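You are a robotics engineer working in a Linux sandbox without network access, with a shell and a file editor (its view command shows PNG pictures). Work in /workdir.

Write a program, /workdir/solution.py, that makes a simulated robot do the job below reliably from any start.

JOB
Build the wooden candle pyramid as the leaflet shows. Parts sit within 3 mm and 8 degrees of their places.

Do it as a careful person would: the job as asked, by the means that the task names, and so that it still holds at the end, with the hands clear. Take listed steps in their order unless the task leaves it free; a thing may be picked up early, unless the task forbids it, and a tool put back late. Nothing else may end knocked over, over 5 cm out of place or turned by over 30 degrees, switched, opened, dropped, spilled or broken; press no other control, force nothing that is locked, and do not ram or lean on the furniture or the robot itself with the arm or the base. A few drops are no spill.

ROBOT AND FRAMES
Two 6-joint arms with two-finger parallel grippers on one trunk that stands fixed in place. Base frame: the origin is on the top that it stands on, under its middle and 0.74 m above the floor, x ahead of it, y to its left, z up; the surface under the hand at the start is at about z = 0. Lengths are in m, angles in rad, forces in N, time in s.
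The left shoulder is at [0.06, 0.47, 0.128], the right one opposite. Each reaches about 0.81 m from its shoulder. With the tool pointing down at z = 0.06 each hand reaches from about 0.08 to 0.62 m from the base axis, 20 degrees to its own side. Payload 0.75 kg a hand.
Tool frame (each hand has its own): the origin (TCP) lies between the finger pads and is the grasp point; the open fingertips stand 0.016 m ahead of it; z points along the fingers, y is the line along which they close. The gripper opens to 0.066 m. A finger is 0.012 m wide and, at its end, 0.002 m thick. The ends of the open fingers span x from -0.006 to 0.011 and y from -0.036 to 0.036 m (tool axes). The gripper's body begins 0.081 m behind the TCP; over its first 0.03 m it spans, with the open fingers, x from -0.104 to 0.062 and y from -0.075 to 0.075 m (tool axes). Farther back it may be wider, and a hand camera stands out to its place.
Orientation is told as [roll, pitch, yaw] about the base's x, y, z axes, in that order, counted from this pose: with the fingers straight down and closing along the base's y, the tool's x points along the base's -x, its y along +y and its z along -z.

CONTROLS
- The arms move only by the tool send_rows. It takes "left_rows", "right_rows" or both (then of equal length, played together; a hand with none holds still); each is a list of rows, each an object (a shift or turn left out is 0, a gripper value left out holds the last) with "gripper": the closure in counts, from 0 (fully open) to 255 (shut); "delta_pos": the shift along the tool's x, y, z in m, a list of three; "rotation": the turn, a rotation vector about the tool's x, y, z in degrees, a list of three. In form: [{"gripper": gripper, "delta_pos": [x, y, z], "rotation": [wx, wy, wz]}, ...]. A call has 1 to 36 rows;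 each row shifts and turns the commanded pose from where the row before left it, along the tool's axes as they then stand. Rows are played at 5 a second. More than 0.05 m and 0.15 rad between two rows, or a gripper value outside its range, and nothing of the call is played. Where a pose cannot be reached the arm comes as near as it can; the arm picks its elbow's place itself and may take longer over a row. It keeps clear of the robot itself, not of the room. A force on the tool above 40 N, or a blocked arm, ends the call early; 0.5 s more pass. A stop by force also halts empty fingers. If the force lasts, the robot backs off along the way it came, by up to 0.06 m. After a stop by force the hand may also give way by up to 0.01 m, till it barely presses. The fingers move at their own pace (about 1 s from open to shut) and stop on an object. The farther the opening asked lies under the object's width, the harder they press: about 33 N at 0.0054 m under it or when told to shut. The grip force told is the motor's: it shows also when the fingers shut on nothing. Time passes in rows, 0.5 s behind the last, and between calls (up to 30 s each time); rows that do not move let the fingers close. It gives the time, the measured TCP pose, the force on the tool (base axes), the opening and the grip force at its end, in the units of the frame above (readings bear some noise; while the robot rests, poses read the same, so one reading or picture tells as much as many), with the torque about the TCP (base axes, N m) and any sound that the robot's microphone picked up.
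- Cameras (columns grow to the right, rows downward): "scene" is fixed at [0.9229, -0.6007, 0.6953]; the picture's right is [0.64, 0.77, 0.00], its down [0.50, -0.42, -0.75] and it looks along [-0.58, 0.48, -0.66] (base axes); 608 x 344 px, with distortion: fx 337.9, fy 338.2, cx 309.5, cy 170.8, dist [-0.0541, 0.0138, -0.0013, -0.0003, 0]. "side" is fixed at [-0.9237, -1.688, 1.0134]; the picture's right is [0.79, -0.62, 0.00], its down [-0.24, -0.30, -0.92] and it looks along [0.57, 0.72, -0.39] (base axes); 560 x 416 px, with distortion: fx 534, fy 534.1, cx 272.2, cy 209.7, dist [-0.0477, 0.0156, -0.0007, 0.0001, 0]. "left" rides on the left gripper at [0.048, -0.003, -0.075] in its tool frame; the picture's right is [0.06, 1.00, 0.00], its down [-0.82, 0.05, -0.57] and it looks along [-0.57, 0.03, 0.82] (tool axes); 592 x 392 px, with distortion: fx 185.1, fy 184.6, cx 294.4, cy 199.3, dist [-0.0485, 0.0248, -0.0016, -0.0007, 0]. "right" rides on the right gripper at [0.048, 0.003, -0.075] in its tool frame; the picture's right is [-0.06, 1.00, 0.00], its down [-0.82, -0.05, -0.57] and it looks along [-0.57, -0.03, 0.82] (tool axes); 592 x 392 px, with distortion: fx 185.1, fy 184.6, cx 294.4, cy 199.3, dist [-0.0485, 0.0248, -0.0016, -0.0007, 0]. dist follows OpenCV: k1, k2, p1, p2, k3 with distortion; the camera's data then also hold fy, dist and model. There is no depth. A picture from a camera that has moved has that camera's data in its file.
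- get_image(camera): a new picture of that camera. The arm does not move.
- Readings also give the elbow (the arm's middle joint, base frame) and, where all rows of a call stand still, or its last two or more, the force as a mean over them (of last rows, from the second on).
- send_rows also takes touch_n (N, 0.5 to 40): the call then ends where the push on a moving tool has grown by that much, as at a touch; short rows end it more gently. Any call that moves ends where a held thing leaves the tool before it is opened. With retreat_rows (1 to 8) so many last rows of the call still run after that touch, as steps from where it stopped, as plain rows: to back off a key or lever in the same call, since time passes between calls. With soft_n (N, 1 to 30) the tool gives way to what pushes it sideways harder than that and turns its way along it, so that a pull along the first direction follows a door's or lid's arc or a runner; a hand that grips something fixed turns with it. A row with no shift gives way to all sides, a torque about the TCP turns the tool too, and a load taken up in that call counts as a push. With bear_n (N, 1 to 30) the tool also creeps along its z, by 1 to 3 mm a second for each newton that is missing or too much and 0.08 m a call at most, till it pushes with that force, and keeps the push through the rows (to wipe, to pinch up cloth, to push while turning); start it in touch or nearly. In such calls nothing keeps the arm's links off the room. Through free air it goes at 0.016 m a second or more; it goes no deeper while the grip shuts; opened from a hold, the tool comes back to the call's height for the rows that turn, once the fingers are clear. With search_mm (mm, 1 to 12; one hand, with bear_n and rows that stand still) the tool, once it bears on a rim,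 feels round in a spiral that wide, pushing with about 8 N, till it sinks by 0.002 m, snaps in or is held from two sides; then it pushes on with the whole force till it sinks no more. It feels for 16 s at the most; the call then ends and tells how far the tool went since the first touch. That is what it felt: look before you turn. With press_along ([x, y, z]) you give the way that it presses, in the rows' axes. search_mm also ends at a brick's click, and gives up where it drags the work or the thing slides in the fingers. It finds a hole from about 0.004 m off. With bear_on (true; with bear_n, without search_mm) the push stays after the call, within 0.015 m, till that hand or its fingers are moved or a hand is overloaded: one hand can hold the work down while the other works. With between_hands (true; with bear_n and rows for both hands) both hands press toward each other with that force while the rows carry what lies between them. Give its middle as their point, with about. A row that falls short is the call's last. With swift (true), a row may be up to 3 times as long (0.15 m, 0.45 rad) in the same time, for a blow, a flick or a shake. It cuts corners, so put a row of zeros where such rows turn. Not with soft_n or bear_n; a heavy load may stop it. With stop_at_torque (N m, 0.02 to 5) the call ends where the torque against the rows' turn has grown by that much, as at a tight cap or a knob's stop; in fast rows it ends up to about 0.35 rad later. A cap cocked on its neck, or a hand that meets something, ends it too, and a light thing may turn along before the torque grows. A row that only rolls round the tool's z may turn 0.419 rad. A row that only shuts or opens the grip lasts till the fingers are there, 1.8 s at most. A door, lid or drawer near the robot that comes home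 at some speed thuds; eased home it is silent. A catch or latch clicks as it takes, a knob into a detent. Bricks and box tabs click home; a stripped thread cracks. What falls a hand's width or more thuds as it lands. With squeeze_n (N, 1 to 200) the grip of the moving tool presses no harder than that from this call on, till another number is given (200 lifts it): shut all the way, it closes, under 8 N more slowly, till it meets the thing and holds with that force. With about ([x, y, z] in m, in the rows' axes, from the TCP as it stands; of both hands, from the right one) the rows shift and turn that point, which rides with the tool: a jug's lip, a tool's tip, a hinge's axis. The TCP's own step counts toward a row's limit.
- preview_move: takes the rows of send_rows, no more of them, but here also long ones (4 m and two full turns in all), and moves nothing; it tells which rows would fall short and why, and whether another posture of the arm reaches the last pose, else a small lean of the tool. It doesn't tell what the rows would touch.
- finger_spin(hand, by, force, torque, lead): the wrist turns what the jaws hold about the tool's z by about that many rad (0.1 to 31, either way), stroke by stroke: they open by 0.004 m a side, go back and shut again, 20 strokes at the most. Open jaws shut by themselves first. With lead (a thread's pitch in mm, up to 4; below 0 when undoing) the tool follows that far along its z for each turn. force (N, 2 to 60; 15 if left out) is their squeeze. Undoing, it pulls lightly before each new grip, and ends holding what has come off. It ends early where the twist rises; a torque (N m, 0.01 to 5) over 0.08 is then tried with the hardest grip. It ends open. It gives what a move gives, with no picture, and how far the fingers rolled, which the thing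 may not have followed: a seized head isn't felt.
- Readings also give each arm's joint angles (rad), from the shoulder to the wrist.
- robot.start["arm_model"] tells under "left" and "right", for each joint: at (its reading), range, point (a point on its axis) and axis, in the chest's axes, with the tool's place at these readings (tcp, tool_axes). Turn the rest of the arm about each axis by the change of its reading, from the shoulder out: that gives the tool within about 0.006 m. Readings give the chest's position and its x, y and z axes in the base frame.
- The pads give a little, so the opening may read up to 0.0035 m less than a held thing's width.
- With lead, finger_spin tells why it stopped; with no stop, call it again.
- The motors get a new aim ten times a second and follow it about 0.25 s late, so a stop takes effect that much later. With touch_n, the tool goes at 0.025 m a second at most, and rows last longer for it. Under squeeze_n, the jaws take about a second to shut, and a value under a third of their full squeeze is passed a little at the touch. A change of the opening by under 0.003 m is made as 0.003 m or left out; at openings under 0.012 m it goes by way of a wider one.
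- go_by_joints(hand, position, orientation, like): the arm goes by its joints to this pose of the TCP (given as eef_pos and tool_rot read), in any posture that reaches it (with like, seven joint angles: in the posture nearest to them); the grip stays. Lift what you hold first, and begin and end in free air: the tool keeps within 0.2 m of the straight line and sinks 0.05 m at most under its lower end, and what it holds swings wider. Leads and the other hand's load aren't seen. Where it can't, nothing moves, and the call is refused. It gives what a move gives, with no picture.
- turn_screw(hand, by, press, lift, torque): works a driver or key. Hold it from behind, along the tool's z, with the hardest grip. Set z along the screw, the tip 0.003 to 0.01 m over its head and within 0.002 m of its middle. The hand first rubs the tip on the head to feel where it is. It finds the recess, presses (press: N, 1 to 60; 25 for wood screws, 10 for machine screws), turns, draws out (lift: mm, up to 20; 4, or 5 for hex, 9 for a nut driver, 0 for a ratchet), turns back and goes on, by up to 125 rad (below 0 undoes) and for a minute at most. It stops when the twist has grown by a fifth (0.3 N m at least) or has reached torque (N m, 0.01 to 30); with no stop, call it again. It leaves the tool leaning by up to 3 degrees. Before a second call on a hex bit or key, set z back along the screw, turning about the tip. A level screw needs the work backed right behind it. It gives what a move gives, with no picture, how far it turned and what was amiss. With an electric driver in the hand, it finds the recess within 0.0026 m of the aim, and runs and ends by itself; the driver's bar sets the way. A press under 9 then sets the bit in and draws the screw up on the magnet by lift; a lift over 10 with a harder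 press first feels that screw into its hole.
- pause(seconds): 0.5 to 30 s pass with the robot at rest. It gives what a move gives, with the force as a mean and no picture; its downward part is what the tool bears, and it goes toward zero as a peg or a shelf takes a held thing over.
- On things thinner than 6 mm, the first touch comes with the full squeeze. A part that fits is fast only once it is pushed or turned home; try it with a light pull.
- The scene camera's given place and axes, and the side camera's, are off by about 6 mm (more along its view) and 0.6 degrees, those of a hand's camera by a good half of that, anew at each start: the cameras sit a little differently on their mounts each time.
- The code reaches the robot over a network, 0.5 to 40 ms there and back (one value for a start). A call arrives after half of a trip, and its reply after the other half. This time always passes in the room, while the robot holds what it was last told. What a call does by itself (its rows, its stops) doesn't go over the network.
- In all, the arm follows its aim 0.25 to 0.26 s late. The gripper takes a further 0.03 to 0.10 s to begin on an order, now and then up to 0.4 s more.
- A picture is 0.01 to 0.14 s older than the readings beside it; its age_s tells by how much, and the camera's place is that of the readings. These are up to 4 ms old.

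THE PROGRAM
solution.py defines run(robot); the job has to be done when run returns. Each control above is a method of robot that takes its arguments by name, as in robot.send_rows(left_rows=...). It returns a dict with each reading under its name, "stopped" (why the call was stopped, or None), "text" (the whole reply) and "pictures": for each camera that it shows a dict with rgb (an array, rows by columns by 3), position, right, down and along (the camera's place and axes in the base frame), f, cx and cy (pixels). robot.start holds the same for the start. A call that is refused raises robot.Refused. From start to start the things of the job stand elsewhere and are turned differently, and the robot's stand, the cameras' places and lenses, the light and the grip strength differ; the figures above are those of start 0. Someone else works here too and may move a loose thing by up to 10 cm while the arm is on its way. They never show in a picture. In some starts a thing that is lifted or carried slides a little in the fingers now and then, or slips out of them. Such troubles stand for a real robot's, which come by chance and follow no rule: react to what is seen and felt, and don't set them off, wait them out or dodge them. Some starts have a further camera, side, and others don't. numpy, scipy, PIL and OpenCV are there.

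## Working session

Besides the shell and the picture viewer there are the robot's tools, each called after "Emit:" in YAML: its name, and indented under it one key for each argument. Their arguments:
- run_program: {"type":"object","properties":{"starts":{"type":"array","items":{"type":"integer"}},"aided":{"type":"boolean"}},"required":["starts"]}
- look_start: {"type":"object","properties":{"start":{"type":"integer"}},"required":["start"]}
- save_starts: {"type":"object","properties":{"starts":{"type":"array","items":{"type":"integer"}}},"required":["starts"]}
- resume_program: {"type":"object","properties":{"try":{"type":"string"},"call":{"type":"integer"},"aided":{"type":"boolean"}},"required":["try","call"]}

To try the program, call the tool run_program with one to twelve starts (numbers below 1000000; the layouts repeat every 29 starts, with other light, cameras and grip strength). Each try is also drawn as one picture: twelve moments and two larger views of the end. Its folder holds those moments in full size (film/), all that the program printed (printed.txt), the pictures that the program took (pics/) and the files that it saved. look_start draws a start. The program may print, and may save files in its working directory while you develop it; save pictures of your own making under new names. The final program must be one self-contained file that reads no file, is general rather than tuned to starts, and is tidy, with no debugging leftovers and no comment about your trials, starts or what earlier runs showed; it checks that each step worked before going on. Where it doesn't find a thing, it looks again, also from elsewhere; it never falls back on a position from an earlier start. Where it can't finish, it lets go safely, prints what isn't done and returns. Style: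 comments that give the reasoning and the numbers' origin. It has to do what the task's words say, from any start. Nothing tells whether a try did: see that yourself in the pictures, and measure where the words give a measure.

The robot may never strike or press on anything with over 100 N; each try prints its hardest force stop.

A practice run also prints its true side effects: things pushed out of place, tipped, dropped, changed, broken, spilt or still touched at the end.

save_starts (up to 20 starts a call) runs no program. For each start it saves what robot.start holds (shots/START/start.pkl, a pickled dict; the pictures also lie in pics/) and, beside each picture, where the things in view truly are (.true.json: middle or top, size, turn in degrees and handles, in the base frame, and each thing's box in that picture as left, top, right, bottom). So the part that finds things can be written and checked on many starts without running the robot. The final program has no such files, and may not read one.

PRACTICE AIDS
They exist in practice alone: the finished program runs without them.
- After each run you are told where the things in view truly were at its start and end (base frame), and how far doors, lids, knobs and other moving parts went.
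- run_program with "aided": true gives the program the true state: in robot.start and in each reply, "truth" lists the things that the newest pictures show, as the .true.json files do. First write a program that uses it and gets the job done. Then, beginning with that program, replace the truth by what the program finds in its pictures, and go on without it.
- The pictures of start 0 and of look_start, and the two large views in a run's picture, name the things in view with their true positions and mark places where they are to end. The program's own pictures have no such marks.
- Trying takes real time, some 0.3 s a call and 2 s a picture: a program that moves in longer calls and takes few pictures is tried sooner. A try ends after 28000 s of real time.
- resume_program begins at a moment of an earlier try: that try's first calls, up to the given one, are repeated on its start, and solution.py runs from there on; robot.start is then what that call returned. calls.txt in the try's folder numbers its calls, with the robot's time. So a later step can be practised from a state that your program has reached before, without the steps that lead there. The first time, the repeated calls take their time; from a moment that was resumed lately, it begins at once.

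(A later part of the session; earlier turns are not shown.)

```bash
cd /workdir; cat src/50_grasp.py src/55_take.py
```

```text
# ---------------------------------------------------------------------------- choosing grasps

PAD = shift(3.5 * MM, 0, 11 * MM)  # the middle of a pad in the fingers' frame; its tip is 6.5 mm on and 10 mm wide
BEARINGS = turn(2, np.arange(0, 360, 15) * DEG)
OPEN, LET_GO = 11 * MM, 8 * MM  # how much wider than a part the fingers are before they take it, and after
TILTS, ANY_TILT = range(-30, 61, 10), range(-70, 131, 10)
# Where round parts are held: their width there, the height above which the fingertips stay (mm), and a cost.
# A part may slide by some millimetres on the way, so the shallow hold on the hub's collar comes last.
ROUND = dict(turntable=[(8.1, 105, 0), (8.1, 128, 0)], tree=[(23.6, 9, 0)], snowman=[(23.2, 12, 0)], bell=[(18.9, 20, 0)],
             pillar=[(15.8, 66, 0), (15.8, 94, 0)], candle=[(13.4, 38, 0), (13.4, 48, 0.1), (13.4, 16, 0.8)], hub=[(16, 39.3, 2.5)])
TURNS = np.array(sorted(range(-150, 181, 30), key=abs)) * DEG  # by which a wheel may bring a seat nearer
TWISTS = np.array([0, 15, -15, 30, -30, 42, -42]) * DEG  # by which the closing fingers may turn the star in its holder
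BOTH_WAYS = turn(2, np.array([0, np.pi]))


def opening(body, width):
    """The gap with which the fingers come at a part; the star may stand askew between them."""
    return width + (30 * MM if body.kind == "star" and body.spins else OPEN)


def pinches(frames, floor, tilts):
    """A part's poses in fingers that close along the frames' y, tilted by these degrees with the camera on the
    lower side. The cost prefers 25 degrees, from where the camera sees under the part."""
    frames = np.reshape(frames, (-1, 4, 4))
    t = np.repeat(np.array(tilts) * DEG, len(frames))
    height = shift(z=floor * MM + 6.5 * MM * np.cos(t) + 5 * MM * np.abs(np.sin(t)))
    return PAD @ turn(1, t) @ inv(np.tile(frames, (len(tilts), 1, 1)) @ height @ FINGERS_DOWN), 0.012 * np.abs(t / DEG - 25)


def flat_pinches(places):
    """A part's poses in fingers that close along the z of these frames, from all sides."""
    G = PAD @ inv((np.reshape(places, (-1, 1, 4, 4)) @ BEARINGS @ turn(0, np.pi / 2)).reshape(-1, 1, 4, 4) @ BOTH_WAYS)
    return G.reshape(-1, 4, 4), np.zeros(G.size // 16)


def grasps(kind, fallen=False):
    """All grasps of a part: its poses in the fingers, its widths there, their costs, and which serve to put it in."""
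    sets = []

    def add(pinched, width, extra=0.0, final=True, shallower=0.0):
        G, cost = pinched
        sets.append((shift(z=shallower * MM) @ G, np.full(len(G), width * MM), cost + extra, np.full(len(G), final)))

    for width, floor, extra in ROUND.get(kind, ()):
        add(pinches(BEARINGS, floor, ANY_TILT if fallen else TILTS), width, extra)
        if fallen and kind != "hub":  # close to the table, only the pads' ends get at it
            add(pinches(BEARINGS, floor, ANY_TILT), width, extra + 0.3, shallower=3.5)
    if kind == "hub":
        # Its disc leaves the open fingers 2 mm a side. Well tilted, they slide past it and can't lift it by chance.
        add(pinches(BEARINGS, 18.5, (40, 50, 60)), 62, -1.2)
        if fallen:
            add(pinches(BEARINGS, 18.5, range(70, 291, 15)), 62, final=False)
            add(pinches(BEARINGS @ turn(0, np.pi), -14, ANY_TILT), 31.6, final=False)
            add(flat_pinches(BEARINGS[::2] @ shift(24 * MM, 0, 27 * MM)), 22, final=False)
    elif kind == "yoke":
        for out, extra in ((30, 0), (39, 0.3)):  # nearer its middle, its weight turns it less in the fingers
            arms = turn(2, np.arange(3) * 120 * DEG)[:, None] @ shift(out * MM) @ BOTH_WAYS
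            add(pinches(arms, 1.8, TILTS), 21.8, extra)
    elif kind == "star":
        add(pinches(BOTH_WAYS, 23, TILTS), 6.6)
        if fallen:
            add(pinches(BEARINGS[::6], 2, range(70, 111, 10)), 7.4, final=False, shallower=4.3)
    elif kind == "vane":
        for floor, extra in ((1.8, 0), (3.6, 0.4)):
            add(pinches(shift(9 * MM) @ BOTH_WAYS, floor, TILTS), 7.7, extra)
        # One that lies is taken by its blade, or else by its bar or peg, and has to change hands.
        for out, shallower, extra in ((52, 0, 0.3), (52, 8, 0.9), (64, 0, 0), (64, 8, 0.3), (74, 4, 0.3), (74, 14, 1.0)):
            add(flat_pinches(shift(out * MM, 0, 8.1 * MM) @ turn(0, 28.5 * DEG)), 2.6, extra, False, shallower)
        for frame, width in ((shift(17 * MM, 0, 7 * MM), 14), (shift(z=-9 * MM) @ turn(1, np.pi / 2), 10),
                             (shift(14 * MM, 0, 7 * MM) @ turn(0, np.pi / 2), 7.7)):
            for shallower in (0, 3, 5):
                add(flat_pinches(frame), width, 1.5 + 0.2 * shallower, False, shallower)
    return [np.concatenate(column) for column in zip(*sets)]


class Seat:
    """Where a part goes: its possible poses on a parent, and the heights above them (mm) at which it has to
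    find a hole or a pin."""

    def __init__(self, parent, poses, *mouths):
        self.parent, self.poses, self.mouths = parent, np.reshape(poses, (-1, 4, 4)), np.array(mouths) * MM
        self.depth = self.mouths[0]


class Planner(Survey):
    def costs(self, arm, H, gap, lift, solids, carried=None):
        """The cost of working at each hand pose H, infinite where it can't be done. The hand must also get
        45 mm back along its fingers, and up by `lift`, where it need not clear what it carries."""
        flat = H.reshape(-1, 4, 4)
        _, first, back = np.unique(np.round(flat[:, :3].reshape(-1, 12) + 1e-4, 3), axis=0, return_index=True, return_inverse=True)
        flat = flat[first]
        Q = arm.joints(np.array([flat @ shift(z=-d * MM) for d in (0, 12, 26, 45)] + [shift(z=lift * s) @ flat for s in (0.5, 1)]))
        cost, room = ease(Q).max(0), np.full(len(flat), AMPLE)
        for k, joints in enumerate(Q):
            alive = np.isfinite(cost) & (room > 2 * MM)
            if alive.any():
                near = solids + ([(carried.shape, carried.place)] if carried and k < 4 else [])
                room[alive] = np.min([room[alive], self.room(arm.hand(joints[alive]), gap, near), self.elbow_room(arm, joints[alive], solids)], 0)
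        for failure in arm.failures:
            cost += 1.5 * np.exp(-((change(failure, flat) / ([0.05] * 3 + [0.5] * 3)) ** 2).sum(1))
        return np.where(room > 2 * MM, cost + 6 * MM / np.maximum(room, MM), np.inf)[back.ravel()].reshape(H.shape[:-2])

    def pick_costs(self, arm, body, G, widths):
        solids, cost = self.solids(arm, (body, arm.other)), np.full(len(G), np.inf)
        for width in np.unique(widths):
            some = widths == width
            cost[some] = self.costs(arm, body.place @ inv(G[some]), opening(body, width), 40 * MM, solids, body)
        return cost

    def seat_costs(self, arm, body, seat, G, width):
        """For each grasp and each pose of the seat."""
        H = seat.parent.place @ seat.poses @ inv(G)[:, None]
        return self.costs(arm, H, width + LET_GO, seat.depth + 20 * MM, self.solids(arm, (body, arm.other)))

    def turned_costs(self, arm, body, seat, G, width):
        """For each grasp the least cost of putting the part in, and the turn that the seat's wheel needs for it."""
        wheel, start, costs = seat.parent, seat.parent.own, []
        angles = TURNS if body.kind in FIGURES + ["vane"] else TURNS[:1]
        for angle in angles:
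            wheel.own = start @ turn(2, angle)
            costs.append(self.seat_costs(arm, body, seat, G, width).min(1) + (1 + 0.25 * abs(angle)) * bool(angle))
        wheel.own = start
        return np.min(costs, 0), angles[np.argmin(costs, 0)]

    def onward(self, arm, body, seat):
        """All grasps of the part, their widths, the costs of putting it in with each, and the wheel's turns for that."""
        G, widths, cost, final = grasps(body.kind, lean(body.place) > 0.5 and not body.holder)
        there, angles = np.full(len(G), np.inf), np.zeros(len(G))
        for width in np.unique(widths[final]):
            some = final & (widths == width)
            there[some], angles[some] = self.turned_costs(arm, body, seat, G[some], width)
        return G, widths, cost + there, angles

    def any_grasp(self, body):
        """A way to get hold of a part where no square grasp will do, as (arm, pose in the fingers, width), or None.
        The fingers come at it askew, and it turns as they shut."""
        G, widths, cost, _ = grasps(body.kind, lean(body.place) > 0.5)
        for degrees in (0.1, 5, 10, 16):
            some = RANDOM.integers(len(G), size=5000)
            skew = RANDOM.uniform(-1.7, 1.7, (len(some), 6)) * [1.5 * MM, 0.7 * MM, 0.4 * MM, degrees * DEG, 5 * DEG, degrees * DEG / 2]
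            skewed = PAD @ motion(skew) @ inv(PAD) @ G[some]
            total = np.array([self.pick_costs(arm, body, skewed, widths[some]) for arm in self.arms]) + cost[some] + 3 * np.abs(skew[:, 3])
            if np.isfinite(total).sum() > 5 or np.isfinite(total).any() and degrees > 10:
                side, k = np.unravel_index(total.argmin(), total.shape)
                return self.arms[side], skewed[k], widths[some[k]]
        return None

    def choose(self, body, seat):
        """The best way to pick a part for a seat, as (arm, pose in the fingers, width, the wheel's turn), or None.
        It changes hands on the way only if it must."""
        G, widths, own, _ = grasps(body.kind, lean(body.place) > 0.5)
        twists = TWISTS if body.spins and not body.seated else TWISTS[:1]
        twisted = {arm: np.array([self.pick_costs(arm, body, G @ turn(2, a), widths) + abs(a) for a in twists]) for arm in self.arms}
        picks = {arm: twisted[arm].min(0) for arm in self.arms}
        if not np.isfinite(list(picks.values())).any():
            return None
        onward = {arm: self.onward(arm, body, seat) for arm in self.arms}
        for direct in (True, False):
            ways = sorted((cost, k, arm.side) for arm in self.arms if direct or np.isfinite(onward[arm.other][2]).any()
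                          for k, cost in enumerate(picks[arm] + (onward[arm][2] if direct else own)) if np.isfinite(cost))
            for _, k, side in ways[:12] + ways[12::1 + len(ways) // 25]:
                arm = self.arms[side == "right"]
                angles = [onward[arm][3][k]] if direct else [m[3] for m in self.meetings(arm, body, G[k], widths[k], onward[arm.other])]
                if angles:
                    return arm, G[k] @ turn(2, twists[twisted[arm][:, k].argmin()]), widths[k], angles[0]
        return None

    def meetings(self, giver, body, held, width, onward):
        """Where a part, held like this, can pass to the other hand: the giver's joints, the taker's grasp, its
        width, and the wheel's turn that goes with it."""
        taker, (G, widths, cost, angles) = giver.other, onward
        fit = np.flatnonzero(np.isfinite(cost))
        if not len(fit):
            return []
        # In the part's frame: the taker has to get in past the giver's fingers, and these out past the taker's.
        solids = [(shape, inv(held) @ shift(z=-back * MM) @ shift(y=s * min(width + LET_GO, WIDEST) / 2))
                  for s, shape in FINGERS + [(0, PALM)] for back in (0, 20, 45)]
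        room = np.zeros(len(fit))
        for same in np.unique(widths[fit]):
            some = widths[fit] == same
            room[some] = np.min([self.room(inv(G[fit[some]]) @ shift(z=-back * MM), same + OPEN, solids, False) for back in (0, 20, 45)], 0)
        cost = cost[fit] + np.where(room > 4 * MM, 12 * MM / np.maximum(room, MM), np.inf)
        fit, cost = (x[np.argsort(cost)[:min(24, np.isfinite(cost).sum())]] for x in (fit, cost))
        if not len(fit):
            return []
        n = 4000
        spot = RANDOM.uniform([0.1, -0.3, 0.1], [0.5, 0.3, 0.36], (n, 3))
        bearing = np.arctan2(*(spot - giver.shoulder).T[1::-1]) + RANDOM.normal(0, 0.6, n)
        H = pose(spot) @ turn(2, bearing) @ turn(1, -RANDOM.uniform(0, 1.3, n)) @ FINGERS_DOWN @ turn(2, RANDOM.uniform(-2.5, 2.5, n))
        own = np.maximum(ease(giver.joints(H)), ease(giver.joints(H @ shift(z=-45 * MM))))
        H, own = H[np.isfinite(own)], own[np.isfinite(own)]
        T = (H @ held)[:, None] @ inv(G[fit])
        # A part that drops here should fall on the bare table, and not far.
        over = np.min([np.hypot(*(H[:, :2, 3] - apply(b.place, b.shape.middle[None])[0, :2]).T) - b.shape.radius
                       for b in self.bodies if b is not body and b.kind not in ("leaflet", "rail")], 0)
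        total = (cost + np.maximum(ease(taker.joints(T)), ease(taker.joints(T @ shift(z=-45 * MM))))
                 + (own + 2 * H[:, 2, 3] + 8 * np.clip(0.05 - over, 0, 0.1))[:, None])
        found, solids = [], self.solids(giver, (body, taker))
        for i, k in zip(*np.unravel_index(np.argsort(total, None)[:300], total.shape)):
            if np.isfinite(total[i, k]) and len(found) < 3 and all(
                    self.room(P @ shift(z=-np.array([0, 45 * MM])), 0.04, solids).min() > 20 * MM for P in (H[i], T[i, k])):
                if least_distance(apply(H[i] @ held, body.shape.skin)[None], np.zeros(len(body.shape.skin)), solids)[0] > 25 * MM:
                    found.append((giver.joints(H[i]), G[fit[k]], widths[fit[k]], angles[fit[k]]))
        return found

    def sharpness(self, view, bodies, centre, reach):
        """How well a view would pin down each body's place (a 3 x 3 matrix), by its edges near the centre.
        Along the line of sight it is not trusted."""
        result, along = [], unit(centre - view.C[:3, 3])
        for body, (points, _, normal, _, weight) in zip(bodies, view.edges(bodies)):
            P = apply(view.seen(body), points)
            g = normal * view.f / P[:, 2:]
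            g = np.c_[g, -(g * P[:, :2]).sum(1) / P[:, 2]] @ view.C[:3, :3].T @ (np.eye(3) - np.outer(along, along))
            near = np.exp(-((apply(view.C, P) - centre) ** 2).sum(1) / reach ** 2)
            result.append(g.T @ (g * (weight * near)[:, None]) + np.eye(3) / (3 * MM) ** 2)
        return np.array(result)

    def go_and_see(self, arm, bodies, centre, reach, distance, partner=None, near=None):
        """Take the arm to where its view of the bodies adds most to the partner view's, preferring joints close
        to `near`. False if there is no such place."""
        other = arm.other
        known = self.sharpness(partner, bodies, centre, reach) if partner else 0
        Q = arm.joints(aimed(centre, distance, (12, 80), 4000) @ inv(arm.eye))
        effort = 0.1 * ease(Q) + 0.06 * np.abs(Q - (arm.q if near is None else near)).max(1)
        some = np.flatnonzero(np.isfinite(effort))[:260]
        some = some[self.clearance(arm, Q[some]) > 16 * MM][:50]
        cost = [np.log(np.trace(np.linalg.inv(known + self.sharpness(View(arm, q, self.bodies), bodies, centre, reach)),
                                axis1=1, axis2=2).sum()) / 2 for q in Q[some]] + effort[some]
        return any(self.travel(arm, Q[k]) for k in some[np.argsort(cost)[:5]])


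# ---------------------------------------------------------------------------- taking a part

class Hands(Planner):
    def track(self, views, body):
        """Find a body, and what it stands in, afresh in views of one arm. That arm's own errors end up in
        their poses, where they do no harm to a grasp close by."""
        for view in views:
            view.spread = spread(shift(z=0.12), 0.25, 0.08)
        root, before = body.chain[-1], Memory(body.chain, [])
        if root is not self.base:  # of which little shows from close to the pyramid
            search(views, root, play(root, 2.0 if len(views) == 1 else 1.0))
        wheel = next((link for link in body.chain if link.spins), body)
        group = [wheel] + self.riders(wheel) if body.seated else [body]
        free = {link: play(link) for link in body.chain + group}
        fit_turned(views, free, wheel, 18 * wheel.spins)
        best = Memory(free, views)
        share, count = overall(fit(views[-1:], free, WIDE_FIT[-1:]), group)  # it may have been moved since the first view
        best.restore()
        note("track", body, len(views), share, count, change(before.bodies[root], root.own) * 1e3, heading(inv(before.bodies[wheel]) @ wheel.own) / DEG)
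        if share < SEEN and count > 8:
            before.restore()
            raise Lost(body)

    def reach(self, arm, body, G, width, aloft=False):
        """Bring the open fingers round a body for the grasp G, after two looks from different sides."""
        def target(back=0.0):
            return body.place @ inv(G) @ shift(z=-back)

        arm.local, wide = np.eye(4), opening(body, width)
        arm.failures.append(target())  # until it has worked
        centre, ready = (target() @ PAD)[:3, 3], arm.joints(target(45 * MM))
        if arm.gap < 0.05:
            arm.grip(WIDEST)
        if not aloft and body.chain[-1] is not self.base:
            # Whatever has been moved may stand anywhere within 0.1 m, so the first look is from above all of it.
            self.unseen = [drum(centre, 130, apply(body.place, body.shape.corners)[:, 2].max())]
        try:
            seen = self.go_and_see(arm, [body], centre, 50 * MM, (0.11, 0.24), View(arm, ready, self.bodies), ready)
        finally:
            self.unseen = []
        views = [self.look(arm)] if seen else []
        if views:
            self.track(views, body)
            self.audit(views, 0.3)
        if not self.travel(arm, arm.joints(target(45 * MM)), wide):
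            raise Trouble(f"no way to the {body.kind}")
        arm.sync()
        arm.glide(target(26 * MM))
        views.append(self.look(arm))
        self.track(views, body)
        try:
            arm.settle(target(12 * MM), 1.5 * MM)
            arm.settle(target(), step=4 * MM)
        except Trouble:
            self.release(arm, wide)
            raise
        note("at grasp", change(arm.hand(), target()) * 1e3)

    def take(self, arm, body, G, width, aloft=False):
        """Close the fingers on a body with the grasp G."""
        self.reach(arm, body, G, width, aloft)
        arm.grip(0)
        note("shut", arm.gap * 1e3, width * 1e3)
        if not max(width - PAD_GIVE, EMPTY) < arm.gap < width + 2.5 * MM:
            self.release(arm, opening(body, width))
            raise Trouble(f"the fingers missed the {body.kind}")
        # The pads centre the part and square it to themselves; along them it stays as it was met.
        body.attach(holder=arm)
        square, widths, _, _ = grasps(body.kind, True)
        slips = change(PAD, body.own @ inv(square[widths == width]) @ PAD)
        k = np.linalg.norm(slips * [10, 10, 10, 1, 1, 1], axis=1).argmin()
        slip, G = slips[k] * [1, 0, 1, 0, 1, 0], square[widths == width][k]
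        body.own, body.seated, arm.width = PAD @ motion(slip) @ inv(PAD) @ G, False, width
        arm.failures.pop()

    def release(self, arm, gap):
        """Open the fingers and draw them back along themselves, as far as the arm can."""
        arm.grip(gap)
        H = arm.hand() @ shift(z=-np.array([45, 30, 15]) * MM)
        for back in H[np.isfinite(arm.joints(H)).all(1)][:1]:
            arm.glide(back, 6 * MM)

    def check_grip(self, arm):
        """Look at the part in the fingers, which may have let it slide."""
        body = arm.held
        before = body.own
        share, count = refit([self.look(arm)], {body: play(body, 1.5)}, body)[body]
        note("grip", body, share, count, change(PAD, body.own @ inv(before) @ PAD) * 1e3)
        if share < SEEN:
            body.own = before

    def pick(self, body, arm, G, width):
        note("pick", body, arm.side, lean(G @ FINGERS_DOWN) / DEG, (inv(G) @ PAD)[:3, 3] * 1e3, width * 1e3)
        self.rest(arm.other)
        self.take(arm, body, G, width)
        arm.glide(shift(z=18 * MM) @ arm.hand(), 4 * MM)
        arm.glide(shift(z=22 * MM) @ arm.hand())
        self.check_grip(arm)

    def hand_over(self, body, seat):
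        """Pass a part to the other hand, so that it suits the seat. False if there is no way."""
        giver, taker = body.holder, body.holder.other
        self.rest(taker)
        meetings = self.meetings(giver, body, body.own, giver.width, self.onward(taker, body, seat))
        meeting = next((m for m in meetings if self.travel(giver, m[0])), None)
        if meeting is None:
            return False
        note("meet", giver.hand()[:3, 3], lean(meeting[1] @ FINGERS_DOWN) / DEG)
        self.check_grip(giver)
        body.attach()
        try:
            self.take(taker, body, *meeting[1:3], aloft=True)
        finally:
            if not body.holder and giver.gap > EMPTY:
                body.attach(holder=giver)
        self.release(giver, giver.width + LET_GO)
        self.rest(giver)
        self.check_grip(taker)
        return True

    def put_down(self, arm, seat=None):
        """Set what the arm holds down on the bare table, upright if it can stand and the arm can do that, and
        if possible so that it can be taken from there to the seat."""
        body, count, spots = arm.held, 600, []
        note("down!", body)
        self.rest(arm.other)
        arm.local, held = np.eye(4), body.own
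        solids, skin = self.solids(arm, (body, arm.other)), SLIM[body.shape]
        for rest in rests(body.kind)[:2] * (body.kind != "star") + [resting(body.kind, up) for up in FALLEN[body.kind]]:
            high = 0.5 * MM + 6 * MM * RANDOM.random(count) ** 4  # fingers that reach under it need room
            yaw, roll = turn(2, RANDOM.uniform(-np.pi, np.pi, (2, count)))
            T = shift(*RANDOM.uniform((0.1, -0.35), (0.45, 0.35), (count, 2)).T, high) @ yaw @ rest
            T = T @ roll if body.kind in ROUND else T
            cost = self.costs(arm, T @ inv(held), arm.width + LET_GO, 40 * MM, solids) + high / MM
            cost[least_distance(apply(T, skin), np.full(len(skin), 25 * MM), solids, False) < 4 * MM] = np.inf
            spots += list(T[np.argsort(cost)[:min(6, np.isfinite(cost).sum())]])

        def handy(T):
            body.holder, body.own = None, T
            way = self.choose(body, seat)
            body.holder, body.own = arm, held
            return way is not None

        for T in itertools.chain(filter(handy, spots if seat else []), spots):
            if self.travel(arm, arm.joints(shift(z=40 * MM) @ T @ inv(held))):
                arm.sync()
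                arm.settle(T @ inv(held), MM, 4 * MM)
                body.attach()
                return self.release(arm, arm.width + LET_GO)
        raise Trouble(f"there is no place to put the {body.kind} down")

    def turn_wheel(self, wheel, angle, within=12 * DEG):
        """Turn the turntable or the hub, stroke by stroke, as far as a free hand can."""
        goal = wheel.own @ turn(2, angle)
        for _ in range(5):
            left = heading(inv(wheel.own) @ goal)
            if abs(left) < within or not any(self.stroke(wheel, left / parts) for parts in (1, 2, 3) if abs(left) / parts < 100 * DEG):
                return

    def stroke(self, wheel, angle):
        """Turn the turntable by its spindle, or the hub by a blade. False if no hand can."""
        handles = [body for body in self.all("vane") if body.parent is wheel]
        if handles:
            # Gripped, a vane would work loose. It is pushed along between fingers that stand 2.5 mm off its blade's
            # edges, where that is widest: 95 mm from the axis, so that a millimetre is only 0.6 degrees.
            G, cost = pinches(shift(73.8 * MM, 0, 8.1 * MM) @ turn(0, 28.5 * DEG) @ BOTH_WAYS, -7, TILTS)
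            width, gap, backlash = WIDEST - OPEN, 44.8 * MM, 1.7 * DEG * np.sign(angle)
        else:
            (G, widths, cost, _), handles, gap, backlash = grasps(wheel.kind), [wheel], 0, 0
            G, cost, width = G[widths == widths[0]], cost[widths == widths[0]], widths[0]
        start, ways, turns = wheel.own, [], np.linspace(0, angle + backlash, 6 + int(abs(angle) / (3 * DEG)))
        for arm, handle in ((arm, handle) for arm in self.arms if not arm.held for handle in handles):
            along = []
            for turned in np.linspace(0, turns[-1], 5):
                wheel.own = start @ turn(2, turned)
                along.append(self.pick_costs(arm, handle, G, np.full(len(G), width)))
            total = cost + np.max(along, 0)
            ways.append((total.min(), arm, handle, G[total.argmin()]))
        wheel.own = start
        cost, arm, handle, G = min(ways, key=lambda way: way[0])
        if np.isinf(cost):
            return False
        note("turn", wheel, angle / DEG, arm.side, cost)
        self.rest(arm.other)
        self.reach(arm, handle, G, width)
        arm.grip(gap)
        arm.failures.pop()
        axis, H = wheel.place, arm.hand()
        try:
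            arc = arm.joints(axis @ turn(2, turns[1:]) @ inv(axis) @ H)
            arm.follow(arc[np.isfinite(arc).all(1).cumprod() > 0])
            arm.glide(arm.hand())
        finally:
            wheel.own = wheel.own @ turn(2, heading(inv(axis) @ arm.hand() @ inv(H) @ axis) - backlash)
            self.release(arm, width + OPEN)
        self.track([self.look(arm)], handle)
        note("turned", heading(inv(start) @ wheel.own) / DEG)
        return True
```

```bash
cd /workdir; cat src/60_put.py; sed -n 1,200p src/40_space.py
```

```text
# ---------------------------------------------------------------------------- putting a part in

KEYED = ("yoke", "vane", "star")  # the parts whose turn about the vertical matters


def astray(body, miss):
    """Down in its seat a part has under 1 mm of play; one that has missed stands higher, far beside it, or askew.
    Heights are measured to 0.5 mm, but those of the long plain sticks only to 2.5 mm."""
    height = 3.5 * MM if body.kind in ("pillar", "candle") else 2 * MM
    return np.hypot(*miss[:2]) > 5 * MM or abs(miss[2]) > height or np.linalg.norm(miss[3:6 if body.kind in KEYED else 5]) > 6.5 * DEG


class Insertion:
    """Brings a held part down into its seat, with the other arm's camera as a second eye."""

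    def __init__(self, space, body, seat, goal):
        self.space, self.body, self.seat, self.goal = space, body, seat, goal
        self.arm, self.eyes, self.attempt = body.holder, [body.holder], 0

    @property
    def doubt(self):
        """How high a part may seem to stop and yet be down. Heights are mostly measured to 2 mm, and under its rim
        nothing but a hole's floor holds a part up; the more often it stops there, the surer that is."""
        return min(self.seat.mouths[-1] / 2, (3.5 + self.attempt) * MM)

    def above(self, height):
        """The hand's pose with the part this high over its place."""
        return self.seat.parent.place @ self.goal @ shift(z=height) @ inv(self.body.own)

    def offset(self):
        return change(self.seat.parent.place @ self.goal, self.body.place)

    def height(self):
        return self.offset()[2]

    def caught(self):
        """Whether a vane is so deep in its slot that it could lift the hub off the spindle if it were pulled."""
        return self.body.kind == "vane" and self.height() < self.seat.depth - 5 * MM

    def call_helper(self):
        helper = self.arm.other
        if helper.gap < 0.05:
            helper.grip(WIDEST)
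        mouth = (self.seat.parent.place @ self.goal @ shift(z=self.seat.mouths[-1]))[:3, 3]
        reach = 100 * MM if self.body.kind in ("yoke", "turntable") else 35 * MM
        own = View(self.arm, self.arm.q, self.space.bodies)
        if any(self.space.go_and_see(helper, [self.body, self.seat.parent], mouth, reach, far, own) for far in ((0.11, 0.2), (0.2, 0.32))):
            self.eyes.append(helper)

    def sight(self, afresh=False):
        """Measure the part against its seat, and see that both are there."""
        body, parent = self.body, self.seat.parent
        views = [self.space.look(arm) for arm in self.eyes]
        views[-1].mate = views[0]
        for view in views:
            view.C = view.arm.local @ view.expected
        before = body.own, parent.place
        riders = [b for b in self.space.riders(parent) if b is not body]
        free = {link: play(link) for link in parent.chain + riders + [body]}
        found = refit(views, free, body, afresh)
        if parent.spins and overall(found, [parent] + riders)[0] < SEEN + 0.1:
            found = fit_turned(views, free, parent, 18)
        note("sight", " ".join("%s %.2f/%d" % (b.kind[:3], s, n) for b, (s, n) in found.items() if b not in riders), "offset", self.offset() * 1e3, "grip", change(before[0], body.own) * 1e3, "parent", change(before[1], parent.place) * 1e3)
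        for group in ([parent] + riders, [body]):
            share, count = overall(found, group)
            if share < SEEN and count > 20:
                raise Lost(group[0])
        for view in views:
            view.arm.local = view.C @ inv(view.expected)

    def wiggle(self, height, radius):
        """Two circles at this height, widening to the radius."""
        k = np.arange(1, 18)
        r = radius * np.minimum(k / 10, 1) * (k < 17)
        path = self.arm.joints(shift(r * np.cos(k * np.pi / 4), r * np.sin(k * np.pi / 4)) @ self.above(height))
        if np.isfinite(path).all():
            self.arm.follow(path)

    def lower(self, mouth, end, radius):
        """Feel the part past a mouth and down to a height. The arm is its own spring, of about 3.5 N a mm: an aim
        2.5 mm under the touch presses lightly, and circling then finds a hole that was just missed."""
        stuck = 0
        while self.height() > end + 0.8 * MM and stuck < (1 if self.height() < end + self.doubt else 2):
            height = self.height()
            aim = min(height, mouth) - 2.5 * MM if height > mouth - MM else max(height - 5 * MM, end - 1.5 * MM)
            self.arm.glide(self.above(aim), 1.7 * MM, 12 * MM)
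            note("down", aim * 1e3, self.offset() * 1e3, self.arm.force)
            if self.height() > max(aim + 1.8 * MM, end + 0.8 * MM):
                self.wiggle(self.height() - 2.2 * MM, radius + stuck * 0.9 * MM)
                note("wiggled", self.offset() * 1e3, self.arm.force)
            stuck = stuck + 1 if self.height() > min(height, mouth) - MM else 0

    def enter(self, mouth, end):
        """Try afresh from above the mouth until the part is down. The arm scatters by about 0.7 mm with each
        move, which is more than most holes allow, so a try may fail by chance."""
        for attempt in range(4):
            self.attempt = attempt
            self.arm.settle(self.above(mouth + 3 * MM), 0.7 * MM, 3 * MM)
            self.sight(attempt > 0)
            for again in (False, True):
                self.lower(mouth, end, (1.4 + 0.3 * attempt) * MM)
                self.sight()
                if self.height() < end + (self.doubt if again else 1.5 * MM) or self.caught():
                    return
                if self.height() > mouth - 2 * MM:
                    break
            self.arm.glide(self.above(mouth + 7 * MM), 3 * MM)
            self.arm.sync()
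        raise Trouble(f"the {self.body.kind} won't go in")

    def bring_down(self):
        arm, mouths = self.arm, self.seat.mouths
        if self.caught():
            self.call_helper()
            self.sight()
            return self.lower(mouths[0], 0, 1.4 * MM)
        arm.sync()
        self.space.check_grip(arm)
        arm.glide(self.above(mouths[0] + 11 * MM), 5 * MM)
        self.call_helper()
        self.sight(True)
        for mouth, end in zip(mouths, [*(mouths[1:] + 5 * MM), 0]):
            self.enter(mouth, end)

    def let_go(self):
        self.arm.glide(self.arm.hand())  # takes the spring out of the arm, or it would jump as it lets go
        self.body.attach(parent=self.seat.parent)
        self.space.release(self.arm, self.arm.width + LET_GO)

    def run(self):
        arm, body = self.arm, self.body
        arm.failures.append(self.above(0))
        try:
            self.bring_down()
        except Trouble:
            if body.holder and self.caught():
                self.let_go()
            elif body.holder:
                arm.glide(shift(z=np.clip(self.seat.depth + 20 * MM - self.height(), 0, 0.07)) @ arm.hand(), 4 * MM)
            raise
        self.let_go()
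        self.sight(True)
        note("SEATED", body, self.offset() * 1e3)
        if not self.space.sits(body, self.goal):
            raise Trouble(f"the {body.kind} sits badly")


class Fitter(Hands):
    def sits(self, body, goal):
        """Count a part as seated if the pose just measured agrees with this one on its parent."""
        miss = change(goal, body.own)
        if not astray(body, miss):
            body.own, body.seated = goal @ turn(2, miss[5]), True
            if body.kind == "hub":  # it can turn on the spindle
                body.attach(parent=self.base)
            elif body.kind == "turntable" and not self.riders(body):  # the ring nearest to the front is the bell's
                body.own = body.own @ turn(2, FRONT + wrapped(heading(body.own) - FRONT, 120) - heading(body.own))
        return body.seated

    def insert(self, body, seat):
        """Put a held part into the seat. False if it is not held so that it can get there."""
        arm = body.holder
        arm.local = np.eye(4)
        held = shift(z=1.5 * MM) @ body.own[None]  # the fingertips may land that much too early
        (cost,), (angle,) = self.turned_costs(arm, body, seat, held, arm.width)
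        if np.isinf(cost) or arm.width < 3 * MM:  # by its blade, a vane can't be guided
            return False
        self.turn_wheel(seat.parent, angle)
        cost = self.seat_costs(arm, body, seat, held, arm.width)[0]
        self.rest(arm.other)
        self.audit([self.look(arm.other)], 0.6, [self.base])
        for k in np.argsort(cost)[:min(5, np.isfinite(cost).sum())]:
            insertion = Insertion(self, body, seat, seat.poses[k])
            if self.travel(arm, arm.joints(insertion.above(seat.depth + 20 * MM))):
                note("insert", body, arm.side, cost[k], arm.q)
                insertion.run()
                return True
        return False

    def push_home(self, body, seat):
        """Take a new hold on a vane that is stuck in its slot, and press it down."""
        seat.poses = seat.poses[[np.linalg.norm(seat.poses[:, :3, 3] - body.own[:3, 3], axis=1).argmin()]]
        ways = [(arm, *self.onward(arm, body, seat)) for arm in self.arms if not arm.held]
        arm, G, widths, cost, angles = min(ways, key=lambda way: way[3].min())
        k = cost.argmin()
        if np.isinf(cost[k]):
            raise Trouble("no hand gets at a vane that is stuck")
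        note("push", body, arm.side, body.own[2, 3] * 1e3 - 38)
        self.turn_wheel(seat.parent, angles[k])
        self.rest(arm.other)
        self.take(arm, body, G[k], widths[k])
        Insertion(self, body, seat, seat.poses[0]).run()
# ---------------------------------------------------------------------------- keeping clear

def spheres():
    """Spheres (centre, radius) on one finger and on the rest of the hand, finest at the fingertip."""
    finger = FINGERS[1][1].surface
    tip = finger[:, 2] > -12 * MM
    fine, coarse, palm = thinned(finger[tip], 4.5 * MM), thinned(finger[~tip], 13 * MM), thinned(PALM.surface, 26 * MM)
    return (np.vstack([np.c_[fine, np.zeros(len(fine))], np.c_[coarse, np.full(len(coarse), 2 * MM)]]),
            np.c_[palm, np.full(len(palm), 6 * MM)])


FINGER_SPHERES, PALM_SPHERES = spheres()
AMPLE = 30 * MM  # clearances are not told apart beyond this


def hand_spheres(gap):
    finger = FINGER_SPHERES + [0, min(gap, WIDEST) / 2, 0, 0]
    return np.vstack([finger, finger * [1, -1, 1, 1], PALM_SPHERES])


def ease(Q):
    """A cost for postures: it grows toward the joints' limits and is infinite out of reach."""
    margin = np.minimum(Q - LOWEST, HIGHEST - Q)
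    return np.nan_to_num((0.1 / (margin + 0.1)).sum(-1) + 0.1 * np.abs(Q[..., 3]) + 0.05 * np.abs(Q[..., 5]), nan=np.inf)


def least_distance(points, radii, solids, table=True):
    """For each set of spheres (first axis), how near it comes to the solids or the table."""
    best = np.minimum((points[..., 2] - radii).min(1), AMPLE) if table else np.full(len(points), AMPLE)
    low, high = points.min(1) - radii.max() - AMPLE, points.max(1) + radii.max() + AMPLE
    for shape, T in solids:
        box = apply(T, shape.corners)
        sets = np.flatnonzero(((low < box.max(0)) & (high > box.min(0))).all(1) & (best > 0))
        if len(sets):
            P = apply(inv(T), points[sets].reshape(-1, 3)).reshape(len(sets), -1, 3)
            beyond = np.maximum(shape.corners[0] - P, P - shape.corners[-1]).max(2) - radii
            i, j = np.nonzero(beyond < best[sets, None])
            np.minimum.at(best, sets[i], np.maximum(shape.distance(P[i, j]), beyond[i, j] + radii[j]) - radii[j])
    return best


class Field:
    """A distance function as a table over a box (its lowest and highest corner), AMPLE beyond."""

    CELL = 2 * MM

    def __init__(self, distance, low, high):
        self.low = low - AMPLE - self.CELL
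        grid = np.stack(np.meshgrid(*map(np.arange, self.low, high + AMPLE + 2 * self.CELL, [self.CELL] * 3), indexing="ij"), -1)
        self.table = np.array([distance(slab.reshape(-1, 3)).reshape(slab.shape[:2]) for slab in grid], np.float32)

    def __call__(self, P):
        cell = np.clip(((P - self.low) / self.CELL + 0.5).astype(np.int32), 0, np.array(self.table.shape) - 1)
        return self.table[cell[..., 0], cell[..., 1], cell[..., 2]]


PALM_FIELD = Field(PALM.distance, *PALM.corners[[0, -1]])
SHANK_FIELD = Field(lambda P: np.maximum(FINGERS[1][1].distance(P), P[:, 2] + 12 * MM), *FINGERS[1][1].corners[[0, -1]])
SLIM = {SHAPES[kind]: thinned(SHAPES[kind].skin, 7 * MM) for kind in FALLEN}


def slim_distance(H, gap, solids):
    """The parts are slim enough to pass between the spheres, so their points are measured against the hand too."""
    best, middle = np.full(len(H), AMPLE), (H @ shift(z=-0.11))[:, :3, 3]
    for shape, T in solids:
        if shape in SLIM:
            near = np.flatnonzero(np.linalg.norm(middle - apply(T, shape.middle), axis=1) < 0.135 + AMPLE + shape.radius)
            if len(near):
                P = apply(inv(H[near]) @ T, SLIM[shape])
                best[near] = np.minimum(best[near], PALM_FIELD(P).min(1) - MM)
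                P[..., 1] = np.abs(P[..., 1]) - min(gap, WIDEST) / 2
                best[near] = np.minimum(best[near], SHANK_FIELD(P).min(1) - MM)
    return best


class Space:
    """The two arms among the things on the table."""

    def __init__(self, robot):
        self.robot = robot
        self.arms = [Arm(robot, "left"), Arm(robot, "right")]
        self.arms[1].other, self.arms[0].other = self.arms
        self.bodies = []
        self.unseen = []  # solids that stand for whatever has not been looked at yet

    def solids(self, arm, skip=()):
        """What is in the arm's way; skip may name bodies and the other arm."""
        other = arm.other
        return (BARRIERS + self.unseen + ([] if other in skip else other.solids())
                + [(b.shape, b.place) for b in self.bodies if b.holder is not arm and b not in skip and b.holder not in skip])

    @staticmethod
    def room(H, gap, solids, table=True):
        """Clearance of a hand at work, where the fingertips need only a third of what the rest needs."""
        shape = hand_spheres(gap)
        tips = shape[:, 3] == 0
        return np.min([3 * least_distance(apply(H, shape[tips, :3]), shape[tips, 3], solids, table),
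                       least_distance(apply(H, shape[~tips, :3]), shape[~tips, 3], solids, table), slim_distance(H, gap, solids)], 0)

    @staticmethod
    def elbow_room(arm, Q, solids):
        """Clearance of the forearm, which is 40 mm in radius."""
        elbow, wrist, _ = (T[:, None, :3, 3] for T in arm.frames(Q + arm.zeros))
        return np.minimum(least_distance(elbow + np.linspace(0, 1, 9)[:, None] * (wrist - elbow), np.full(9, 40 * MM), solids), outreach(Q))

    def clearance(self, arm, Q, gap=None):
        """How near the arm, or what it holds, comes to anything at each of the joint vectors Q."""
        gap = arm.gap if gap is None else gap
        shape, H, solids = hand_spheres(gap), arm.hand(Q), self.solids(arm)
        best = np.min([slim_distance(H, gap, solids), least_distance(apply(H, shape[:, :3]), shape[:, 3], solids),
                       self.elbow_room(arm, Q, solids)], 0)
        if arm.held:  # the barriers are for the hand alone
            skin = SLIM[arm.held.shape]
            best = np.minimum(best, least_distance(apply(H @ arm.held.own, skin), np.zeros(len(skin)), FIXTURES + solids[len(BARRIERS):]))
        return best

    def route(self, arm, goal, gap=None, margin=15 * MM):
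        """Joint stops from where the arm is to the goal, or None. The margin allows for the arm's lag; it
        shrinks toward ends that lie closer to something themselves."""
        start = arm.q
        ends = arm.hand(np.array([start, goal]))[:, :3, 3]
        room = self.clearance(arm, np.array([start, goal]), gap)
        room -= 0.3 * np.abs(room) + 0.5 * MM

        def length(a, b):
            T = arm.tool(np.linspace(a, b, 5))
            steps = change(T[:-1], T[1:])
            return np.linalg.norm(steps[:, :3], axis=1).sum() + 0.12 * np.linalg.norm(steps[:, 3:], axis=1).sum()

        def free(a, b):
            Q = np.linspace(a, b, 2 + int(length(a, b) / 0.012))
            away = np.linalg.norm(arm.hand(Q)[:, None, :3, 3] - ends, axis=2)
            need = np.minimum((room + 0.2 * away).min(1), margin)
            return all((self.clearance(arm, Q[k::4], gap) > need[k::4]).all() for k in (2, 0, 1, 3) if len(Q[k::4]))

        def exits(q):
            """The joints themselves and those reached from them by rising or drawing back, nearest first."""
            H, found = arm.hand(q), [q]
            for far in (0.05, 0.1, 0.16, 0.24):
                inward = unit((arm.shoulder - H[:3, 3]) * [1, 1, 0])
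                ways = np.array([UP, -H[:3, 2], unit(UP + inward), inward, *unit(UP + RANDOM.normal(size=(2, 3)))])
                found += [p for p in arm.joints(pose(far * ways) @ H) if np.isfinite(p).all() and free(q, p)]
            return found

        if free(start, goal):
            return [goal]
        outs, ins = exits(start), exits(goal)
        pairs = sorted(((a, b) for a in outs for b in ins), key=lambda p: length(start, p[0]) + length(*p) + length(p[1], goal))
        ways = [[a, b] for a, b in pairs[1:25]]
        for a, b in pairs[:60:2]:  # by way of a folded posture, high above everything
            middle = (a + b) / 2
            middle[1:3] = RANDOM.uniform([-0.9, 0.9], [-0.1, 1.7])
            ways.append([a, middle, b])
        for way in ways + [[a, np.r_[a[0], -0.55, 1.5, a[3:]], np.r_[b[0], -0.55, 1.5, b[3:]], b] for a, b in pairs[::5]]:
            if all(free(a, b) for a, b in zip(way, way[1:])):
                return [q for q in way if q is not start and q is not goal] + [goal]
        # In a tight spot, trees of random steps grow from both ends until they meet.
        trees = [[start, q] for q in outs], [[goal, q] for q in ins]
        for tree, other in (trees, trees[::-1]) * 250:
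            way = tree[RANDOM.integers(len(tree))]
            q = np.clip(way[-1] + RANDOM.normal(size=6) * 0.4 * 0.05 ** RANDOM.random(), LOWEST + 0.02, HIGHEST - 0.02)
            if free(way[-1], q):
                tree.append(way + [q])
                rest = min(other, key=lambda way: np.linalg.norm(way[-1] - q))
                if free(q, rest[-1]):
                    way = (tree[-1] + rest[::-1])[::1 if tree is trees[0] else -1]
                    for a in way:  # cut out the detours
                        k = next(k for k, b in enumerate(way) if b is a)
                        del way[k + 1:next((j for j in range(len(way) - 1, k + 1, -1) if free(a, way[j])), k + 1)]
                    return way[1:]
        return None

    def travel(self, arm, goal, gap=None):
        """Go to these joints, opening or closing empty fingers to `gap` on the way. False if no way is free."""
        routes = (self.route(arm, goal, None if gap is None else max(gap, arm.gap), margin * MM) for margin in (15, 10, 7))
        stops = next(filter(None, routes), None) if np.isfinite(goal).all() else None
        if stops is None:
            return False
        arm.swing(stops, grip=None if gap is None else counts(gap))
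        return True

    def look(self, arm):
        picture = self.robot.get_image(camera=arm.side)["pictures"][arm.side]
        return View(arm, arm.q, self.bodies, picture)
```

```bash
cd /workdir; sed -n 1,200p runs/041_start141/notes.txt | grep -n "bas\|SEATED\|STOP" | tail -22 | cut -c1-170; ls runs/041_start141; cat src/00_head.py | head -70
```

```text
134:323   72 sight bas 0.61/390 pil 0.55/178 offset [-0.6 -1.0 25.2 -3.5 -12.7 2.3] grip [-0.2 0.0 0.7 -2.6 -9.2 0.0] parent [-0.8 0.1 -0.1 -1.5 1.1 -1.5]
135:328   72 sight bas 0.62/389 pil 0.54/172 offset [0.8 -0.4 18.4 1.5 -8.2 0.7] grip [-0.1 0.1 0.4 -0.7 -4.1 -0.0] parent [0.3 0.1 -0.0 1.2 0.4 -0.0]
139:333   72 sight bas 0.61/395 pil 0.54/156 offset [0.7 0.0 0.2 -2.9 1.4 3.4] grip [-1.5 0.1 0.3 0.6 12.4 0.1] parent [-0.2 -0.0 -0.1 -0.7 0.1 -0.6]
140:338   72 sight bas 0.62/401 pil 0.60/146 offset [0.4 0.2 0.3 0.2 -3.1 3.3] grip [0.0 0.1 -0.2 2.5 -5.5 0.0] parent [0.1 0.2 -0.1 1.3 1.0 0.8]
141:338   72 SEATED pillar [0.4 0.2 0.3 0.2 -3.1 3.3]
150:355   74 audit bas 0.43/51
153:362   76 sight bas 0.63/461 pil 0.61/204 offset [-0.2 -0.3 23.9 -4.8 -0.4 0.9] grip [-0.4 -0.1 0.9 -1.4 0.9 -0.0] parent [0.2 -1.0 0.0 -2.2 -0.2 1.5]
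154:367   76 sight bas 0.65/452 pil 0.64/202 offset [1.2 -1.9 16.6 -3.6 -2.7 0.7] grip [-0.2 0.0 0.3 0.3 2.1 -0.0] parent [-0.0 0.2 0.1 -0.5 -0.5 -1.8]
160:374   77 sight bas 0.63/458 pil 0.59/181 offset [-0.2 -0.2 0.1 1.4 3.6 -1.2] grip [-0.8 0.4 0.1 4.4 8.0 -0.0] parent [0.1 -0.3 -0.0 -1.0 0.1 0.8]
161:379   77 sight bas 0.61/489 pil 0.64/173 offset [0.1 -0.5 0.1 -2.2 -0.3 0.3] grip [0.2 0.1 -0.2 -2.5 -2.9 -0.0] parent [0.1 0.1 -0.0 0.2 0.3 -0.1]
162:379   77 SEATED pillar [0.1 -0.5 0.1 -2.2 -0.3 0.3]
171:396   79 audit bas 0.42/51
174:404   80 sight bas 0.60/342 can 0.66/102 offset [-1.0 -0.0 21.1 -9.1 28.3 1.6] grip [-0.1 0.0 -0.3 -9.6 20.2 0.5] parent [-0.1 0.6 -0.0 1.2 -2.7 2.0]
175:409   80 sight bas 0.58/340 can 0.71/99 offset [-0.6 0.8 14.9 -4.8 13.9 5.0] grip [-0.1 0.1 -0.2 -4.4 12.3 0.1] parent [-0.1 -0.1 -0.1 0.5 -0.1 0.1]
178:413   80 sight bas 0.58/327 can 0.72/69 offset [-0.2 -0.8 -0.2 -6.4 11.7 -0.0] grip [-0.4 -0.1 0.0 -3.7 9.9 0.1] parent [0.1 0.1 0.2 0.1 -0.4 -0.7]
179:418   80 sight bas 0.57/404 can 0.63/84 offset [-0.4 -0.7 0.8 -3.7 2.9 0.5] grip [0.1 -0.2 -0.1 2.1 -9.8 0.0] parent [-0.2 0.1 -0.2 0.2 0.1 -0.6]
180:418   80 SEATED candle [-0.4 -0.7 0.8 -3.7 2.9 0.5]
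189:437   83 audit bas 0.43/50
192:445   84 sight bas 0.56/355 can 0.60/102 offset [-0.7 -0.9 20.2 -17.1 18.3 -1.4] grip [-0.3 -0.1 0.2 -13.2 17.9 0.2] parent [0.4 0.1 0.3 -1.8 -0.2 2.8]
193:450   84 sight bas 0.57/348 can 0.64/98 offset [1.8 -1.6 15.6 -12.0 1.8 -3.7] grip [-0.0 0.0 -0.1 -6.1 7.3 0.0] parent [-0.0 -0.1 -0.2 0.0 -0.1 -1.6]
198:456   84 sight bas 0.56/347 can 0.63/98 offset [-0.0 -1.2 11.4 -6.1 6.4 -1.1] grip [0.0 0.0 -0.2 -2.9 3.4 -0.0] parent [-0.1 0.1 0.1 -1.3 1.0 0.9]
199:463   84 sight bas 0.57/354 can 0.64/99 offset [1.9 -1.9 15.9 -4.4 -3.4 -1.7] grip [-0.0 0.0 0.1 0.9 -0.7 0.0] parent [0.1 -0.2 0.1 0.9 -0.2 -1.1]
calls.txt
film
film.png
fits
log.pkl
notes.txt
pics
printed.txt
solution.py
state_120.pkl
state_157.pkl
state_197.pkl
state_236.pkl
state_298.pkl
state_338.pkl
state_379.pkl
state_418.pkl
state_476.pkl
state_514.pkl
state_82.pkl
trouble_541.pkl
"""Builds the wooden candle pyramid with two soft arms and their hand cameras."""
import functools
import itertools
import os

for _pool in ("OPENBLAS_NUM_THREADS", "OMP_NUM_THREADS"):
    os.environ.setdefault(_pool, "1")  # the matrices here are small; threads only cost time

import cv2
import numpy as np
from scipy.spatial import ConvexHull, cKDTree
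from scipy.spatial.transform import Rotation

cv2.setNumThreads(1)
MM = 1e-3
DEG = np.pi / 180
UP = np.array([0.0, 0.0, 1.0])


class Trouble(Exception):
    """A step did not work out; the message says which."""


class Lost(Trouble):
    """A thing has been moved or has slipped from the fingers."""

    def __init__(self, body):
        super().__init__(f"the {body.kind} is not where it was")
        self.body = body


SETBACKS = (Trouble, ValueError, IndexError)  # poor views can also make a fit fail numerically; a new go draws others


# ---------------------------------------------------------------------------- poses (4 x 4)

def pose(p=(0, 0, 0), R=np.eye(3)):
    p, R = np.asarray(p, float), np.asarray(R, float)
    T = np.zeros(np.broadcast_shapes(p.shape[:-1], R.shape[:-2]) + (4, 4))
    T[..., :3, :3], T[..., :3, 3], T[..., 3, 3] = R, p, 1
    return T


def shift(x=0.0, y=0.0, z=0.0):
    return pose(np.stack(np.broadcast_arrays(x, y, z), -1))


def turn(axis, angle):
    """Turn about the x, y or z axis (0, 1, 2); the angle may be an array."""
    T = pose(np.zeros(np.shape(angle) + (3,)))
    i, j = (axis + 1) % 3, (axis + 2) % 3
    T[..., i, i] = T[..., j, j] = np.cos(angle)
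    T[..., j, i] = np.sin(angle)
    T[..., i, j] = -T[..., j, i]
    return T


def inv(T):
    R = np.swapaxes(T[..., :3, :3], -1, -2)
    return pose(-(R @ T[..., :3, 3:])[..., 0], R)


def apply(T, P):
    return P @ np.swapaxes(T[..., :3, :3], -1, -2) + (T[:3, 3] if T.ndim == 2 else T[..., None, :3, 3])


def unit(v):
    return v / np.maximum(np.linalg.norm(v, axis=-1, keepdims=True), 1e-12)
```

```bash
cd /workdir; ls runs/041_start141/film runs/041_start141/pics | tail -30; sed -n 505,560p runs/041_start141/calls.txt | cut -c1-150
```

```text
563_left.json
563_left.png
564_right.json
564_right.png
569_left.json
569_left.png
573_left.json
573_left.png
583_left.json
583_left.png
584_right.json
584_right.png
587_left.json
587_left.png
590_left.json
590_left.png
591_right.json
591_right.png
596_right.json
596_right.png
598_right.json
598_right.png
600_right.json
600_right.png
602_right.json
602_right.png
605_right.json
605_right.png
608_right.json
608_right.png
505 883.8 s send_rows
506 885.3 s send_rows
507 886.8 s send_rows
508 886.9 s get_image
509 886.9 s get_image
510 888.1 s send_rows
511 889.5 s send_rows
512 892.0 s send_rows
513 892.0 s get_image
514 892.1 s get_image
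515 909.8 s send_rows
516 913.5 s send_rows
517 915.3 s send_rows
518 923.3 s send_rows
519 923.3 s get_image
520 928.0 s send_rows
521 928.8 s go_by_joints
522 930.5 s send_rows
523 930.6 s get_image
524 932.0 s send_rows
525 933.2 s send_rows
526 934.9 s send_rows
527 936.0 s send_rows
528 937.2 s send_rows
529 938.5 s send_rows
530 940.4 s send_rows
531 942.0 s send_rows
532 942.0 s get_image
533 942.2 s get_image
534 948.5 s send_rows
535 949.3 s go_by_joints
536 949.3 s get_image
537 950.7 s send_rows
538 955.7 s send_rows
539 955.7 s get_image
540 955.8 s get_image
541 957.8 s send_rows
542 964.4 s send_rows
543 968.8 s send_rows
544 972.5 s send_rows
545 972.5 s get_image
546 976.8 s send_rows
547 976.8 s get_image
548 983.8 s send_rows
549 983.8 s get_image
550 987.0 s send_rows
551 987.0 s get_image
552 989.9 s send_rows
553 990.0 s get_image
554 998.0 s send_rows
555 1000.1 s send_rows
556 1000.2 s get_image
```

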